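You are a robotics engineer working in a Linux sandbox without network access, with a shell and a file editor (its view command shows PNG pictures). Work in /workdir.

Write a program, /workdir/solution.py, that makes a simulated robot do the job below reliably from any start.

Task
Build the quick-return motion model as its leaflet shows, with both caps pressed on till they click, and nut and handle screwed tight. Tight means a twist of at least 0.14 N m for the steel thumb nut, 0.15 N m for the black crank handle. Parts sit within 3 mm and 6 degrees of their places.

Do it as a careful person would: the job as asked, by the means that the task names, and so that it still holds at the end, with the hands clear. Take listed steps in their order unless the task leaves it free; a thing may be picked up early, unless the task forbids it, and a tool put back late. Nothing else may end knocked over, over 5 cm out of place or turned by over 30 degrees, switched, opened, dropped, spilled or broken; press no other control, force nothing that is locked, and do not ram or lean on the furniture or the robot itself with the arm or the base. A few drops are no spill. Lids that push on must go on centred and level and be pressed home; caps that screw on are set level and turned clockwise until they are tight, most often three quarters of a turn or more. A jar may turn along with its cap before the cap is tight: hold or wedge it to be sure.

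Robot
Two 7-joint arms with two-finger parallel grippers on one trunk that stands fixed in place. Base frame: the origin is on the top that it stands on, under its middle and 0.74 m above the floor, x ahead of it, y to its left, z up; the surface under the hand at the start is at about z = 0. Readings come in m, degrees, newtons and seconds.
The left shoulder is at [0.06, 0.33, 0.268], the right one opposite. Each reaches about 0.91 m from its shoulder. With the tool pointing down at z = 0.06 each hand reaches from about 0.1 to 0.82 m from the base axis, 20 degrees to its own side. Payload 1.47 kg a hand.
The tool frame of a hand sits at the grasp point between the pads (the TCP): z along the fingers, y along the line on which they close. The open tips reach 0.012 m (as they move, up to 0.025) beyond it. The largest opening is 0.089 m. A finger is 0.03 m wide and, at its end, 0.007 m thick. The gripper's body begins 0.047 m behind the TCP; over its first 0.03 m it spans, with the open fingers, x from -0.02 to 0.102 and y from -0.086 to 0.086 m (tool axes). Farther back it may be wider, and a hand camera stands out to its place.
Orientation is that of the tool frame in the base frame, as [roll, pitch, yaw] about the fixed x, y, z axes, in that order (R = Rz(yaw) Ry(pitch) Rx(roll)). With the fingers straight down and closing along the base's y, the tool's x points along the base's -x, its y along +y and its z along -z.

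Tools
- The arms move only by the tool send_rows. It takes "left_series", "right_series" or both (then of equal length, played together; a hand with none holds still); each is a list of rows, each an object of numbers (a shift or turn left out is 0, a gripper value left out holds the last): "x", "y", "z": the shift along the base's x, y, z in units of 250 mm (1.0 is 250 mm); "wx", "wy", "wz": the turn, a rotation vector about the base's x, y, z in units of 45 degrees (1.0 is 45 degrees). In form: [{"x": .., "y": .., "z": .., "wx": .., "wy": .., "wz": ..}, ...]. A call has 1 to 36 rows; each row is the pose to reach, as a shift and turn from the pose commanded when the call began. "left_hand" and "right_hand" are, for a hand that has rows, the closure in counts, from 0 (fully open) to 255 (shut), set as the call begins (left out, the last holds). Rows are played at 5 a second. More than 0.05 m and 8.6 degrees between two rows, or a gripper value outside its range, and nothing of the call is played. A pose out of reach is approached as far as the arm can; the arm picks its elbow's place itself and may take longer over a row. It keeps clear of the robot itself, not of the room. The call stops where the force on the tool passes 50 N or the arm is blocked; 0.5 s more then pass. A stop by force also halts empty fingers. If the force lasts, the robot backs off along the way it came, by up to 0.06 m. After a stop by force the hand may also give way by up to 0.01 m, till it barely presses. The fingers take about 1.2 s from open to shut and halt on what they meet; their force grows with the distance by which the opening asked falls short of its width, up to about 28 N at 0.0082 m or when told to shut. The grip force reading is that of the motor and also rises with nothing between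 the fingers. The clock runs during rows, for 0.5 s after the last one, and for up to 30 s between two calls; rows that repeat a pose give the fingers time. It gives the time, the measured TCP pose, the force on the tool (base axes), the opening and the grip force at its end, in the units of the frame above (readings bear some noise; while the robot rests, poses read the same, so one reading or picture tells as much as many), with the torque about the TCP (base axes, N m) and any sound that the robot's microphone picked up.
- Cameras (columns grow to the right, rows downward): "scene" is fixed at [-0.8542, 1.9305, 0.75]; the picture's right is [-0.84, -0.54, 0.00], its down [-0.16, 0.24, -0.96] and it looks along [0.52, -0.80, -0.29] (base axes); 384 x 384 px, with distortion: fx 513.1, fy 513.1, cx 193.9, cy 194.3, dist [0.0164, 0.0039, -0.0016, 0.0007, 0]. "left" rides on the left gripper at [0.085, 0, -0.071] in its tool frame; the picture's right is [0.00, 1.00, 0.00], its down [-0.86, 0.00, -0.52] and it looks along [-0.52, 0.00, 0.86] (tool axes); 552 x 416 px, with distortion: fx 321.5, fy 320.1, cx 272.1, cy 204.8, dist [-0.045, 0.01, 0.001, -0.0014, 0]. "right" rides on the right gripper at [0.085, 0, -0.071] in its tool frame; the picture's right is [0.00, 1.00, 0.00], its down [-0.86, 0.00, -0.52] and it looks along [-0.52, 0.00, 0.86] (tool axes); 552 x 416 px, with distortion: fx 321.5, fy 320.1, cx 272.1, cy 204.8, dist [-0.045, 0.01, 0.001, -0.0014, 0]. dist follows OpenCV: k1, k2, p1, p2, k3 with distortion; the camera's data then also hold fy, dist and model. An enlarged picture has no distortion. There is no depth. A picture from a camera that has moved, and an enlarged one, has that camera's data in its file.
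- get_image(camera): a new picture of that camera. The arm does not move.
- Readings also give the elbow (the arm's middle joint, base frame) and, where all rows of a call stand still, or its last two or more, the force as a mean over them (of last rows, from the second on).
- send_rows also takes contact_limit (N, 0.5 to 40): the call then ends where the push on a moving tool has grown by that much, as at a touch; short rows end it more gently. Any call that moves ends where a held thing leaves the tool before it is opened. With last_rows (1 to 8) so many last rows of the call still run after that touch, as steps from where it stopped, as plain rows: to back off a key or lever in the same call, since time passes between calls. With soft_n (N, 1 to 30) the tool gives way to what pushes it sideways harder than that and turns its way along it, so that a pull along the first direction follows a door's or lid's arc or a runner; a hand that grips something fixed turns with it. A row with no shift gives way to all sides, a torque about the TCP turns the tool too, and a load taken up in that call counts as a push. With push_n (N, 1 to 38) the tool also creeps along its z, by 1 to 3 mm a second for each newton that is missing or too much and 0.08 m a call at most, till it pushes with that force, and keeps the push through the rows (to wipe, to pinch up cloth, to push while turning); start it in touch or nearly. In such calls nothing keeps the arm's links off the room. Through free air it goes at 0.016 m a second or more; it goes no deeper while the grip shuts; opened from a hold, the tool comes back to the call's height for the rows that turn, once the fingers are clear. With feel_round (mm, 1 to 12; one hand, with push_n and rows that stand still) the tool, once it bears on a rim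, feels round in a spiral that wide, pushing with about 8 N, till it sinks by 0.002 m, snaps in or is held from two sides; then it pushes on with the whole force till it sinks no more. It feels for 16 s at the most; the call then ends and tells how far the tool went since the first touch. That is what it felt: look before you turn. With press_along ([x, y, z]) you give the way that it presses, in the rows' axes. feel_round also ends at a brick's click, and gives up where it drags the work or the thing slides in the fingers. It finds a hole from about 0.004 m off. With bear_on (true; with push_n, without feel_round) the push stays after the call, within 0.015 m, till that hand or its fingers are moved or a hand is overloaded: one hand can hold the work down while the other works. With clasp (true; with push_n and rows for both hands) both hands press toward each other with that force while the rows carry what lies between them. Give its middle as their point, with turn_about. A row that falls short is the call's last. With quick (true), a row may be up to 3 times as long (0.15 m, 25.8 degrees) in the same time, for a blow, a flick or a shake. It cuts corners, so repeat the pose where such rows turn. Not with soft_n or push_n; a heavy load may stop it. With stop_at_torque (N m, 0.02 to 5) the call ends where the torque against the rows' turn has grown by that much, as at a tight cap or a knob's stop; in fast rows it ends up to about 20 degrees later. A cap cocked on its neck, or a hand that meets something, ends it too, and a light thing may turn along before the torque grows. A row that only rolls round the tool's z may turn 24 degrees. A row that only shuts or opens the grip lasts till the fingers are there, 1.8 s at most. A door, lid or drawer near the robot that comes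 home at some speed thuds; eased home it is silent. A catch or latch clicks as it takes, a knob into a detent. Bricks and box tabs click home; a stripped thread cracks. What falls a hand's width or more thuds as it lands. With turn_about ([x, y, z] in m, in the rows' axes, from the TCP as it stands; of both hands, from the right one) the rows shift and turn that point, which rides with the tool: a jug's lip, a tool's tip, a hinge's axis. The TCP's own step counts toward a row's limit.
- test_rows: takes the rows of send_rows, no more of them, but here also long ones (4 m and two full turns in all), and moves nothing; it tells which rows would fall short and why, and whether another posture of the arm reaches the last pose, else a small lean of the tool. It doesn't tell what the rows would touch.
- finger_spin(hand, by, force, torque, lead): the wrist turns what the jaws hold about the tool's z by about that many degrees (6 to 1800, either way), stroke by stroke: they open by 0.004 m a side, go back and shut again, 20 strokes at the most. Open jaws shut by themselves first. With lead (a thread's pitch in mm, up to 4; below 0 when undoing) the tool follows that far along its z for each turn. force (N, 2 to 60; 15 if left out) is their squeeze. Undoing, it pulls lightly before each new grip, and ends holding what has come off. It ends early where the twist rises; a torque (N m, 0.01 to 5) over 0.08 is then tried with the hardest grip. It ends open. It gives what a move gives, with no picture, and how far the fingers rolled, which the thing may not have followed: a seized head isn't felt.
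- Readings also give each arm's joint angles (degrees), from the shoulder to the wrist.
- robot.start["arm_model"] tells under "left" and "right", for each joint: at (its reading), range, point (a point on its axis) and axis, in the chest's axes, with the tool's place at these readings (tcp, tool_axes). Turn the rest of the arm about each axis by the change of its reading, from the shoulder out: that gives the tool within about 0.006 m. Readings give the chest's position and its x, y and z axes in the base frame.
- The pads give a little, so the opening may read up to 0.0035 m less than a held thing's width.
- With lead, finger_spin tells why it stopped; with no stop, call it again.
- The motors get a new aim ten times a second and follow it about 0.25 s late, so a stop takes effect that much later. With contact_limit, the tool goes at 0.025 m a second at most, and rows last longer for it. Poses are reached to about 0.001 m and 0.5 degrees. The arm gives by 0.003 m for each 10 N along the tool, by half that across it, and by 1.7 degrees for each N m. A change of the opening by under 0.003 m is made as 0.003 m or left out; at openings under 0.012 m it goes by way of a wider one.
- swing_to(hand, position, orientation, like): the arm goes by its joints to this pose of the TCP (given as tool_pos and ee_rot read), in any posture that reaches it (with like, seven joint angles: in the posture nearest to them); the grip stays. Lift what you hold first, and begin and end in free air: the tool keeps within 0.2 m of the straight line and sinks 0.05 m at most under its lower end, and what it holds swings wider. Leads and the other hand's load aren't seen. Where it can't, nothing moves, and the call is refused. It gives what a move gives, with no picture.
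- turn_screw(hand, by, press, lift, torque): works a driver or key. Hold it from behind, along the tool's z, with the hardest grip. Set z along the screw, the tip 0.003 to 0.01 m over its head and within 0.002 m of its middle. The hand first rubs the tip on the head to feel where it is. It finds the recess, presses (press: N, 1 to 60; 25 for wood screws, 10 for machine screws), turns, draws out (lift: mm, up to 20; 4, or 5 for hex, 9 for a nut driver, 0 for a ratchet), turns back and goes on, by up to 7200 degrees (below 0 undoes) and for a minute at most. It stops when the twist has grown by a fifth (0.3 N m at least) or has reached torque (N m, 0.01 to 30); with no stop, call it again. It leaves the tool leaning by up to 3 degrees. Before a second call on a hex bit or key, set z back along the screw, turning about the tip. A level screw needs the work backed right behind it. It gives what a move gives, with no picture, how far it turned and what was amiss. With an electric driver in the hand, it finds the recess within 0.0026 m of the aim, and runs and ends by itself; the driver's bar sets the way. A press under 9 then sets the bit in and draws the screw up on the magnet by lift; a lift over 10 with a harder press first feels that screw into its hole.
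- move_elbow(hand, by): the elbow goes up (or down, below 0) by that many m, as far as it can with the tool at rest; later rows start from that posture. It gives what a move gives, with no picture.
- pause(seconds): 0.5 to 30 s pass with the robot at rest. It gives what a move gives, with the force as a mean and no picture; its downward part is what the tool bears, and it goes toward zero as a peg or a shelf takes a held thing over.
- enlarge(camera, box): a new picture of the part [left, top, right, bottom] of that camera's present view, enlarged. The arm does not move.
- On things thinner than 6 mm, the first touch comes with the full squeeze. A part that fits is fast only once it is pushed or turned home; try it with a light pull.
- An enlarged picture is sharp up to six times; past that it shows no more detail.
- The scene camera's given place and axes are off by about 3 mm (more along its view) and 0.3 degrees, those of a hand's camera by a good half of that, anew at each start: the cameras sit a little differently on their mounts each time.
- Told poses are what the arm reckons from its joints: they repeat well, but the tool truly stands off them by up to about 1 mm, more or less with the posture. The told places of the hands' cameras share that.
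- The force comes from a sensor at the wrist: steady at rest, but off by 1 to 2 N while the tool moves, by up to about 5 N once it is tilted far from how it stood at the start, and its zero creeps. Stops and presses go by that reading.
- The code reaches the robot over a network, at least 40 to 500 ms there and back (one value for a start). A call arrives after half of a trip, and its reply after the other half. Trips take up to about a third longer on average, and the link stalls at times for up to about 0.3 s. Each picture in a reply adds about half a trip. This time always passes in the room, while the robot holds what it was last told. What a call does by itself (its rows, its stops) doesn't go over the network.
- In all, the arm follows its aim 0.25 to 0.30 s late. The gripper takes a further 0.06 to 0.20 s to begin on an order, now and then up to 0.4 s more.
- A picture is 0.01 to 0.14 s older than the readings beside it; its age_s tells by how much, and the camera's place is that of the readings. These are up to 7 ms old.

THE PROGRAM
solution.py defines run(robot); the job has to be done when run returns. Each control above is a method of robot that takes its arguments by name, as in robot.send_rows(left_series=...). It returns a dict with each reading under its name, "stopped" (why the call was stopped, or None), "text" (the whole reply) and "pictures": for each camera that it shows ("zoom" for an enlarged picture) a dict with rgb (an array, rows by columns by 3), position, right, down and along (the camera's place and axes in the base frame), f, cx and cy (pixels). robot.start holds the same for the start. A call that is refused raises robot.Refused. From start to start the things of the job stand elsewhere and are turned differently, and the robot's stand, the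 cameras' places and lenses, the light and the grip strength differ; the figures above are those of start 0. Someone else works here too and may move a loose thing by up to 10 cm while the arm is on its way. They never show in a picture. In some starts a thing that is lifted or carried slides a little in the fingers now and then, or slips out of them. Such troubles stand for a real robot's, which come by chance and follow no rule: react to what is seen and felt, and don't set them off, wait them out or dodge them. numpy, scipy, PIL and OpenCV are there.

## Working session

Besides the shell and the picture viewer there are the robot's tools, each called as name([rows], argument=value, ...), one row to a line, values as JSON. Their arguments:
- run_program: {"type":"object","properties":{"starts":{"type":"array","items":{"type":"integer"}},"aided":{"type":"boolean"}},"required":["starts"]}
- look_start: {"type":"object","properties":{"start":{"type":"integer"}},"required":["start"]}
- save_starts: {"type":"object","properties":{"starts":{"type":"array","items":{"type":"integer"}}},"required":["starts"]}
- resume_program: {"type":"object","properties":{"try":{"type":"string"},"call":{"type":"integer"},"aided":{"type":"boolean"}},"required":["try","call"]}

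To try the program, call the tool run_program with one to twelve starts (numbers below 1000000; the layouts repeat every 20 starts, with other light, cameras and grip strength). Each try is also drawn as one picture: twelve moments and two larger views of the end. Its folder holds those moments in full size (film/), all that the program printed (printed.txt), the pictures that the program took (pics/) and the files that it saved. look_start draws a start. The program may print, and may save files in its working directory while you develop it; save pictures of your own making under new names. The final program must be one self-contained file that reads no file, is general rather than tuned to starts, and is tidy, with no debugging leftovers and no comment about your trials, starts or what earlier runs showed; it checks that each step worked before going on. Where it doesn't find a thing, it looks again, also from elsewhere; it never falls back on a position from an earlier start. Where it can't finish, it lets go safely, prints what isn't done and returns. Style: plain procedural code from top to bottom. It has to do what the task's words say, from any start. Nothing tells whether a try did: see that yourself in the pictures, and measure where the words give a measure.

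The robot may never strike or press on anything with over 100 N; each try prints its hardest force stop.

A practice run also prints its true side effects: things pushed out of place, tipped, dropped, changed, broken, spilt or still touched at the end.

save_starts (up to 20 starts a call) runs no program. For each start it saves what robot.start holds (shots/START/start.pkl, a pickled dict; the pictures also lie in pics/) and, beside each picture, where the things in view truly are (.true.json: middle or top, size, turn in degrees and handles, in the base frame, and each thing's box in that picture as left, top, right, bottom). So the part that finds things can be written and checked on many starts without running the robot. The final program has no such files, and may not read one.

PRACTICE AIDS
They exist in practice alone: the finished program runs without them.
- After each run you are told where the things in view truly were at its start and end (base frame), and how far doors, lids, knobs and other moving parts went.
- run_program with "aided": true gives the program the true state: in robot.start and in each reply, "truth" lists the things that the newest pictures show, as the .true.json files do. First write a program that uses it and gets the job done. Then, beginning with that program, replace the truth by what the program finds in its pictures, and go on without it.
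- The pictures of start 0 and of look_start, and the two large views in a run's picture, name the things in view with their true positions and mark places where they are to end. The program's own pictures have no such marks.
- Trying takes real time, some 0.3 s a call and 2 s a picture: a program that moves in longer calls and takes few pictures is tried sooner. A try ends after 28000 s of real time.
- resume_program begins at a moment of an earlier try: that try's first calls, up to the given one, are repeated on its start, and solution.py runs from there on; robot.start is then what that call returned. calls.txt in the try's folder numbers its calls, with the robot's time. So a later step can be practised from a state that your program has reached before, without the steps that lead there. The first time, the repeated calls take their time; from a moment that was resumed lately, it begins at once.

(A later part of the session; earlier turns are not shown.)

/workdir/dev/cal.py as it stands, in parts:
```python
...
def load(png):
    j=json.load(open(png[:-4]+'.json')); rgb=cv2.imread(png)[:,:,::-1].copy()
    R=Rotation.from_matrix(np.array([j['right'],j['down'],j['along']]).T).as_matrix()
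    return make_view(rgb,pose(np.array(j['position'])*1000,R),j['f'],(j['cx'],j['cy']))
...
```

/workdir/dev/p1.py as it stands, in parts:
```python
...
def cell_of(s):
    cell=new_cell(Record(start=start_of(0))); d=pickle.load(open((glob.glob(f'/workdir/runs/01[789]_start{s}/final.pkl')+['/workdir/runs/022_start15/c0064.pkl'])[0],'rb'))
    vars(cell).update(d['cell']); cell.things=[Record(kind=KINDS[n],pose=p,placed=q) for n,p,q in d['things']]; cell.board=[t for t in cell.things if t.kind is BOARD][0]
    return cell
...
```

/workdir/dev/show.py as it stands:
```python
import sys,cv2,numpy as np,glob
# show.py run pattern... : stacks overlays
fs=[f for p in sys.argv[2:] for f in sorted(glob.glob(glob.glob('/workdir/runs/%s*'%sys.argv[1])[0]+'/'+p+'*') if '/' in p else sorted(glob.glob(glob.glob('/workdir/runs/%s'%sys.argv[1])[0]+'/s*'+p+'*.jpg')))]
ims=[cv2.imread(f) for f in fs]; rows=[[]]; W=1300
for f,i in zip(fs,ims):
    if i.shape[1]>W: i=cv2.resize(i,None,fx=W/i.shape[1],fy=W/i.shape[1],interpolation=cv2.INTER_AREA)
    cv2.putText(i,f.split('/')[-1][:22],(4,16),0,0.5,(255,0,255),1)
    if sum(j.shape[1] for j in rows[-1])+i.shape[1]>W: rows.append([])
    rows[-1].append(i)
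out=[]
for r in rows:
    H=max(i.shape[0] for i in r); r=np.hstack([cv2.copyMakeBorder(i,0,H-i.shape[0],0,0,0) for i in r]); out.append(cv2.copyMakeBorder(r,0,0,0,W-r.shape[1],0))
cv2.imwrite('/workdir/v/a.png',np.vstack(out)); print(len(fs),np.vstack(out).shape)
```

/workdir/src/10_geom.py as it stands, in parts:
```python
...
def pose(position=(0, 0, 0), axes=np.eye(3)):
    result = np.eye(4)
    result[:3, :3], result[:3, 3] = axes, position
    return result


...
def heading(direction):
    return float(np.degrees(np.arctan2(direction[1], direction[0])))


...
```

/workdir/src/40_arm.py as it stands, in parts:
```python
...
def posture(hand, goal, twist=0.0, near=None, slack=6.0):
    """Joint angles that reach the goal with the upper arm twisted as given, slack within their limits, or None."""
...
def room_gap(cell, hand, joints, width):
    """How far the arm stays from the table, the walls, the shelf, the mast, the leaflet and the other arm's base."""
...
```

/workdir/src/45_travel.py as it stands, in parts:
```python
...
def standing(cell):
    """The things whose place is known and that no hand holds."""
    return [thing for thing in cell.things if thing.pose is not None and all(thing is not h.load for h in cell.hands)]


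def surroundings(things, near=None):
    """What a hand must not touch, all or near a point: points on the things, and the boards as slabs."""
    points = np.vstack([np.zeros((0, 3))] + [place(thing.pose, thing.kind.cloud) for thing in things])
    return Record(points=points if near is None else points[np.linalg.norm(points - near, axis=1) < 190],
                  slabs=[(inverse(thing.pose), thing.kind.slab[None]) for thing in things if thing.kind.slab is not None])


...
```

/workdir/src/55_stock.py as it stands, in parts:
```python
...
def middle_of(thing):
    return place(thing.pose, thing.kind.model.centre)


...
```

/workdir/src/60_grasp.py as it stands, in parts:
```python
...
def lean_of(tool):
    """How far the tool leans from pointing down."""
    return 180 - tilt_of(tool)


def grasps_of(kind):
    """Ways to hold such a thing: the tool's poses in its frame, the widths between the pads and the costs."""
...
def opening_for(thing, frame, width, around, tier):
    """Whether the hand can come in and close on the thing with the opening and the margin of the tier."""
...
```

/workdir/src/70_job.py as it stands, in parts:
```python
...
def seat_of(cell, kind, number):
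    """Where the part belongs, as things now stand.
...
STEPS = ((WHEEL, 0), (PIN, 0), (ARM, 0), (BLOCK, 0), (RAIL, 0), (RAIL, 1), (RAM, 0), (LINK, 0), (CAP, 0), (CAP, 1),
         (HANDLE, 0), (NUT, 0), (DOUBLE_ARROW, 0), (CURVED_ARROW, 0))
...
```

```bash
cd /workdir && grep -v "adjust True\|  load e" runs/024_start9/log.txt | head -70 | cut -c1-200
```

```text
 311    0 STEP link 0
 315  489  inspect link True [ 271.5 -583.1   20.8] s0.58 err [ 0.5 -0.1 -0.2] tilt 0/0 cpu 0.6
 315  489  plan right cost 0.83 open +11 pitch 0 lean 0 yaw 0 at [ 0.  0. -5.] cpu 0.2
 321  500   advance left 0.0 F [ 0.1 -0.1  0.6] off [-0.18, -0.06]
 325  506  pick True w 17.6/18.0
 327  510   seat True board e0.57 d[ 0.4 -0.4 -0.3] cpu 0.0
 331  520   advance left 1.7 F [-0.8  0.5  4.7] off [0.02, -0.22]
 332  524    . send_rows {'push_n': 35, 'bear_on': True} |  {} z 68.8 F [-9.9, 13.5, 35.1] M [0.49, 0.18, 0.06] w 0.0 yaw 12.5
 332  524   steady True height -0.3 [-9.9 13.5 35.1]
 338  528   seat True board e0.59 d[ 0.  -0.3  0.1] d arm e0.67 d[ 0.5 -0.4  0.1] ram e0.48 d[0.1 0.7 0.3] cpu 0.2
 342  537   advance left 0.9 F [0.1 0.3 2.4] off [0.01, -0.48]
 342  537   slide_on True short 0 height -1.1 goal z 66.2 err [0.3 0.3 0.8] tilt 0/0
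 349  546   true_pose e0.63 d [ 0.  -0.5 -1.2] [ 0.3  0.5 -0.1] err [ 0.3 -0.2 -0.4] tilt 1/0 arm [0]
 349  546  seated True e0.47 d [ 1.3 -0.5 -0. ] truth vs seat err [0.3 0.3 0.8] tilt 0/0
 351  550 STEP push cap 0
 355  555  inspect push cap True [496.9  54.1  15.1] s0.37 err [-0.1  0.1  0.1] tilt 0/0 cpu 0.6
 355  555  plan right cost 0.96 open +18 pitch 0 lean 0 yaw 45 at [0.  0.  1.5] cpu 0.6
 362  571   advance left 0.5 F [0.2 0.1 0.5] off [0.03, -0.06]
 366  577  pick True w 16.1/16.0
 369  583   seat True board e0.51 d[ 0.3  0.1 -0.2] cpu 0.0
 373  592   advance left 1.9 F [-0.5  0.9  4.8] off [0.59, -0.07]
 374  595    . send_rows {'push_n': 35, 'bear_on': True} |  {} z 68.7 F [-10.0, 14.4, 36.7] M [0.49, 0.3, 0.1] w 0.0 yaw 12.6
 374  595   steady True height -0.2 [-10.   14.4  36.7]
 378  600   seat True board e0.60 d[ 0.1 -0.1  0.4] ram e0.64 d[ 0.1 -0.8 -0.5] link e0.65 d[-1.1 -0.2 -0.4] cpu 0.2
 382  607    . send_rows {'contact_limit': 5} | row 16 (right hand): TOUCH {} z 80.8 F [0.0, 0.2, 0.7] M [-0.04, 0.01, 0.0] w 16.1 yaw 14.9
 382  607   advance left 2.8 F [0.  0.2 0.7] off [1.01, -0.03]
 382  607   slide_on True short 0 height 0.8 goal z 80.0 err [-0.5  0.1 -0.6] tilt 0/0
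 387  617    . send_rows {'contact_limit': 4} | row 12 (right hand): TOUCH {} z 90.0 F [-0.3, 0.4, 0.8] M [-0.07, -0.04, 0.0] w 0.0 yaw 14.9
 387  617   advance left 2.3 F [-0.3  0.4  0.8] off [0.73, -0.21]
 388  619    . send_rows {'push_n': 8} |  {} z 89.6 F [-1.2, -0.9, 7.0] M [-0.09, -0.03, 0.0] w 0.0 yaw 14.9
 389  622    . send_rows {'push_n': 12} |  {} z 89.4 F [-2.8, 0.1, 11.7] M [-0.08, -0.01, 0.0] w 0.0 yaw 14.9
 390  624    . send_rows {'push_n': 16} |  {'heard': 'snap'} z 88.3 F [-3.7, 0.1, 15.7] M [-0.06, 0.1, 0.0] w 0.0 yaw 14.9
 390  624   press_on True height -1.4
 396  631   true_pose e0.64 d [ 0.9 -0.4 -0.8] [-0.1 -0.3 -0.1] err [-0.6 -0.3 -0.4] tilt 0/0 arm [0]
 396  631  seated True e0.06 d [ 1.1 -0.7 -0. ] truth vs seat err [-1.5  0.1  0.4] tilt 0/0
 398  635 STEP push cap 1
 402  640  inspect push cap True [474.6 206.2  15.2] s0.42 err [-0.4  0.2  0.2] tilt 0/0 cpu 0.7
 402  640  plan right cost 1.29 open +18 pitch 0 lean 0 yaw 59 at [0.  0.  1.5] cpu 0.4
 409  656   advance left 0.1 F [-0.1  0.3  0.5] off [-0.15, -0.11]
 413  662  pick True w 16.1/16.0
 416  668   seat True board e0.57 d[ 0.1 -0.6 -0.1] cpu 0.1
 420  678   advance left 1.9 F [-0.3  0.5  5. ] off [0.46, -0.42]
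 421  681    . send_rows {'push_n': 35, 'bear_on': True} |  {} z 69.0 F [-8.9, 13.4, 34.6] M [0.48, 0.34, 0.04] w 0.0 yaw 12.3
 421  681   steady True height -0.1 [-8.9 13.4 34.6]
 425  684   seat True board e0.00 d[ 0. -0. -0.] d arm e0.70 d[ 0.1 -0.3 -0.7] link e0.60 d[ 0.9  0.4 -0.8] cpu 0.1
 429  694    . send_rows {'contact_limit': 5} | row 16 (right hand): TOUCH {} z 80.1 F [0.4, 1.0, 1.1] M [-0.04, -0.06, 0.0] w 16.1 yaw 30.0
 429  694   advance left 2.8 F [0.4 1.  1.1] off [0.74, 0.32]
 429  694   slide_on True short 0 height 0.8 goal z 79.3 err [-0.6 -0.3 -0.6] tilt 0/0
 434  703    . send_rows {'contact_limit': 4} | row 13 (right hand): TOUCH {} z 89.6 F [-0.2, 0.5, 0.5] M [-0.07, -0.03, 0.0] w 0.0 yaw 30.0
 434  703   advance left 1.9 F [-0.2  0.5  0.5] off [-0.3, -0.19]
 435  705    . send_rows {'push_n': 8} |  {} z 88.9 F [-2.7, 1.0, 8.8] M [-0.07, 0.06, 0.0] w 0.0 yaw 30.0
 436  708    . send_rows {'push_n': 12} |  {} z 88.1 F [-3.3, -0.9, 13.1] M [-0.14, 0.11, 0.0] w 0.0 yaw 29.9
 437  710    . send_rows {'push_n': 16} |  {} z 87.4 F [-2.9, -1.0, 14.9] M [-0.16, 0.05, -0.01] w 0.0 yaw 29.9
 438  713    . send_rows {'push_n': 20} |  {} z 86.1 F [-3.5, -0.4, 19.9] M [-0.15, 0.09, 0.0] w 0.0 yaw 30.0
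 439  715    . send_rows {'push_n': 25} |  {'heard': 'snap'} z 84.9 F [-3.5, -0.8, 24.5] M [-0.15, 0.16, 0.01] w 0.0 yaw 30.0
 439  715   press_on True height -4.8
 445  722   true_pose e0.69 d [1.8 0.4 0.2] [ 0.1 -0.2 -0. ] err [0.2 0.1 0.7] tilt 0/0 arm [0]
 445  722  seated True e0.09 d [1.8 0.4 0. ] truth vs seat err [-1.6 -0.3  0.4] tilt 0/0
 447  726 STEP crank handle 0
 451  731  inspect crank handle True [514.7 151.5  18.9] s0.58 err [-0.3  0.5 -0.1] tilt 0/0 cpu 1.1
 451  731  plan left cost 0.76 open +17 pitch 0 lean 0 yaw -15 at [0.  0.  1.8] cpu 0.3
 457  742   advance left 0.3 F [ 0.3 -0.4  0.8] off [0.03, -0.35]
 461  748  pick True w 25.3/25.8
 466  756   seat True board e0.67 d[ 0.3 -0.1  0.2] wheel e0.62 d[1.1 0.7 0.4] cpu 0.1
 470  764    . send_rows {'contact_limit': 5} | row 17 (left hand): TOUCH {} z 76.6 F [0.3, -0.2, 1.2] M [0.03, 0.06, 0.04] w 25.3 yaw -60.1
 470  764   advance left 4.3 F [ 0.3 -0.2  1.2] off [0.28, -0.25]
 470  764   slide_on True short 0 height 2.3 goal z 74.3 err [-0.1  0.6 -3. ] tilt 0/0
 471  829    . finger_spin {'hand': 'left', 'by': 1800, 'force': 25, 'torque': 0.25, 'lead': 1} |  {'fingers rolled': '1080.0', 'strokes': '7'} z 74.3 F [0.1, -1.0, 0.8] M [0.15, 0.01, 0.04] w 38.5 ya
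 471  829       ['fingers rolled: 1080.0', 'strokes: 7']
 472  851    . finger_spin {'hand': 'left', 'by': 1800, 'force': 25, 'torque': 0.25, 'lead': 1} | the twist at the wrist rose to the torque asked for {'fingers rolled': '10.0', 'strokes': '2'} z 74.5 
```

```bash
cd /workdir && python3 - <<'EOF'
import json
for s in range(20):
    ts=json.load(open(f'data/truth{s}.json'))
    print(s,'; '.join('%s t%s (%d,%d,%d)'%(t['name'].split()[-1],t.get('tilt'),*[1000*c for c in t['centre']]) for t in ts if (t.get('tilt') or 0)>=8))
EOF
python3 dev/show.py 017_start3 thumb_nut; cp v/a.png v/b.png;  python3 dev/show.py 018_start6 double_arrow; python3 -c "
import cv2,numpy as np
a=np.vstack([cv2.imread('v/b.png'),cv2.imread('v/a.png')]); cv2.imwrite('v/a.png',cv2.resize(a,None,fx=.8,fy=.8,interpolation=cv2.INTER_AREA))"
```

```text
0 arm t21 (410,437,25); block t38 (298,510,10); cap t86 (422,230,8)
1 rail t90 (487,-375,6); cap t180 (226,234,7)
2 cap t90 (332,470,8)
3 arm t21 (278,448,25); arrow t22 (260,-392,12); cap t38 (438,514,10); nut t42 (524,307,10); handle t22 (528,459,15)
4 wheel t10 (190,212,26); arrow t16 (305,-496,12)
5 arm t21 (269,392,25); block t33 (194,253,11); arrow t12 (491,-351,12); cap t180 (541,316,7)
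6 wheel t9 (185,75,26); arrow t33 (187,-627,13)
7 rail t13 (355,-493,13); arrow t22 (519,-454,13); ram t18 (185,-361,27)
8 block t34 (459,415,9); cap t180 (167,206,7)
9 wheel t10 (191,96,27)
10 block t90 (528,216,10)
11 block t90 (500,252,10); ram t81 (406,-263,16); handle t22 (344,384,15)
12 arm t9 (219,587,25); rail t11 (338,-325,13)
13 wheel t9 (187,204,26); nut t19 (525,305,9)
14 wheel t9 (188,192,26); rail t90 (174,-296,6); nut t46 (523,341,10); handle t25 (460,135,15)
15 arrow t16 (355,-544,12)
16 arrow t8 (355,-541,13); handle t24 (441,366,15)
17 pin t180 (378,43,18)
18 arm t21 (252,342,25); cap t180 (256,114,7)
19 arrow t19 (194,-444,14)
1 (468, 1300, 3)
1 (909, 1300, 3)
```

View /workdir/v/a.png

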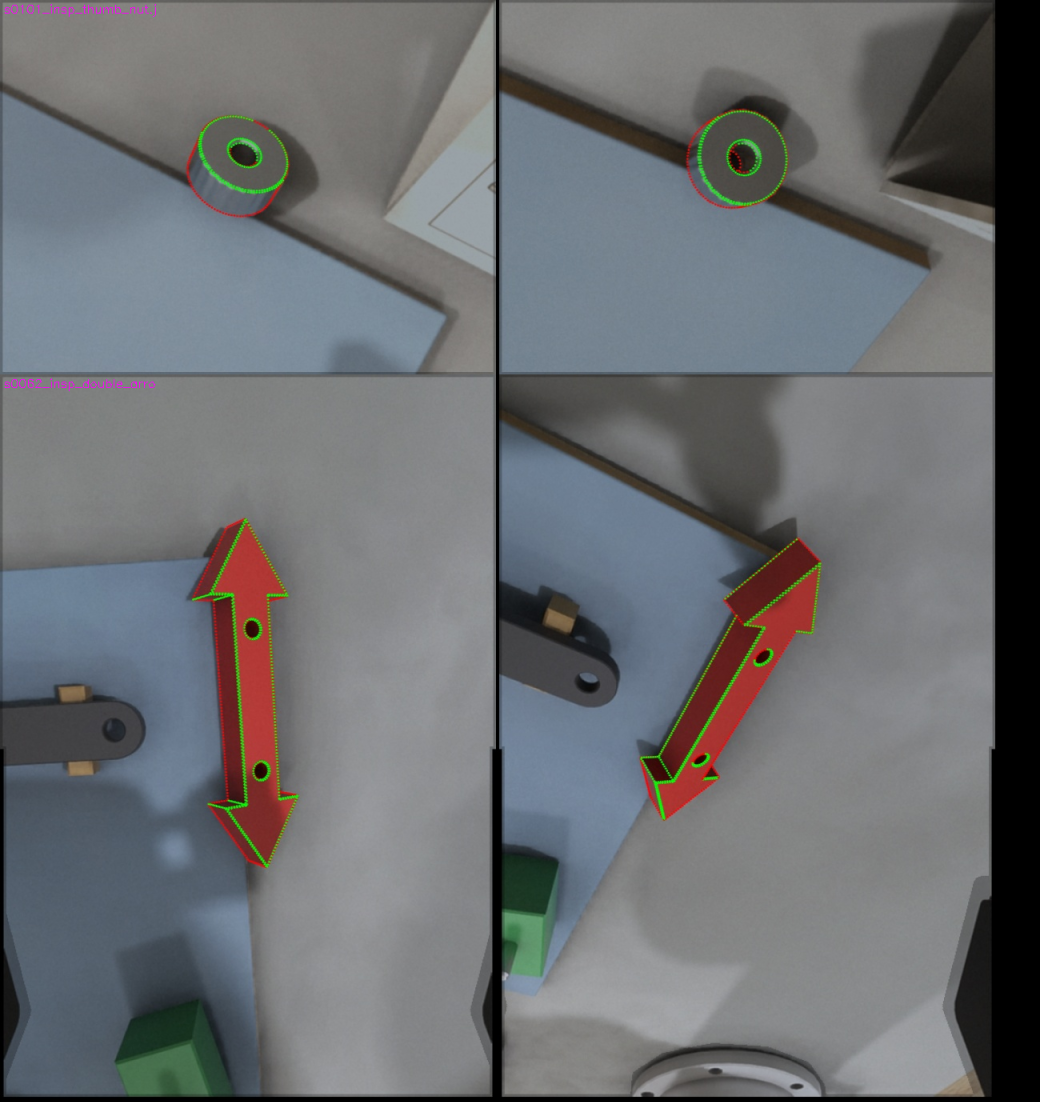

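```bash
cd /workdir && cat > dev/p3.py <<'EOF'
# why does a pick plan fail: p3.py layout kindname
__name__='x'; exec(open('/workdir/dev/p1.py').read())
import collections
cell=cell_of(int(sys.argv[1])); kind=eval(sys.argv[2])
for k,n in STEPS:
    if k is kind: break
    th=[t for t in cell.things if t.kind is k and not t.placed][0]; th.pose=seat_of(cell,k,n).pose; th.placed=True
for thing in [t for t in cell.things if t.kind is kind]:
    frames,widths,costs=grasps_of(kind); tools=thing.pose@frames; around=surroundings([o for o in standing(cell) if o is not thing],middle_of(thing)); C=collections.Counter()
    print(middle_of(thing),thing.pose[:3,2],'leaflet',cell.leaflet[:2,3],heading(cell.leaflet[:3,0]),'wall',cell.wall)
    for i in np.flatnonzero((tools[:,2,2]<-0.35)&(np.abs(tools[:,2,1])<0.72)):
        key=(round(lean_of(frames[i])),round(lean_of(tools[i])/10)*10)
        if not opening_for(thing,frames[i],widths[i],around,2): C[key+('coll',)]+=1; continue
        for h in cell.hands:
            if np.linalg.norm(tools[i,:3,3]-h.points[0])>820: continue
            qs=[q for q in [posture(h,tools[i],t) for t in (0,35,-35,70,-70)] if q is not None]
            C[key+(h.name,'noik' if not qs else 'gap%d'%(round(max(room_gap(cell,h,q,widths[i]+7) for q in qs)/10)*10))]+=1
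    print(sorted(C.items()))
EOF
python3 dev/p3.py 3 NUT | cut -c1-2500; python3 dev/p3.py 6 DOUBLE_ARROW | cut -c1-2000
```

```text
[523.94 306.88  10.13] [ 0.68 -0.03  0.74] leaflet [532.    61.72] 0.0 wall -568.2844991073962
[((0, 40, 'coll'), 216), ((15, 30, 'coll'), 120), ((15, 30, 'left', 'gap-40'), 6), ((15, 40, 'coll'), 90), ((15, 50, 'coll'), 126), ((15, 60, 'coll'), 90), ((30, 10, 'coll'), 26), ((30, 10, 'left', 'gap-10'), 8), ((30, 10, 'left', 'gap-20'), 2), ((30, 20, 'coll'), 54), ((30, 30, 'coll'), 54), ((30, 40, 'coll'), 54), ((30, 50, 'coll'), 36), ((30, 60, 'coll'), 72), ((30, 70, 'coll'), 54), ((45, 0, 'coll'), 16), ((45, 0, 'left', 'gap-10'), 1), ((45, 0, 'left', 'gap0'), 1), ((45, 10, 'coll'), 36), ((45, 20, 'coll'), 36), ((45, 30, 'coll'), 36), ((45, 40, 'coll'), 36), ((45, 50, 'coll'), 36), ((45, 60, 'coll'), 36), ((45, 70, 'coll'), 36), ((60, 20, 'coll'), 54), ((60, 30, 'coll'), 36), ((60, 40, 'coll'), 36), ((60, 50, 'coll'), 36), ((60, 60, 'coll'), 36), ((60, 70, 'coll'), 18), ((75, 30, 'coll'), 32), ((75, 40, 'coll'), 48), ((75, 50, 'coll'), 32), ((75, 60, 'coll'), 32), ((75, 70, 'coll'), 16), ((90, 50, 'coll'), 64), ((90, 60, 'coll'), 48), ((90, 70, 'coll'), 16), ((105, 60, 'coll'), 48), ((105, 70, 'coll'), 32)]
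[ 186.43 -627.98   10.89] [-0.54  0.03  0.84] leaflet [ 532.   -187.59] 0.0 wall -823.5937767871226
[((0, 30, 'coll'), 270), ((15, 40, 'coll'), 528), ((30, 40, 'coll'), 516), ((45, 50, 'coll'), 528), ((60, 60, 'coll'), 270), ((60, 70, 'coll'), 270)]
```

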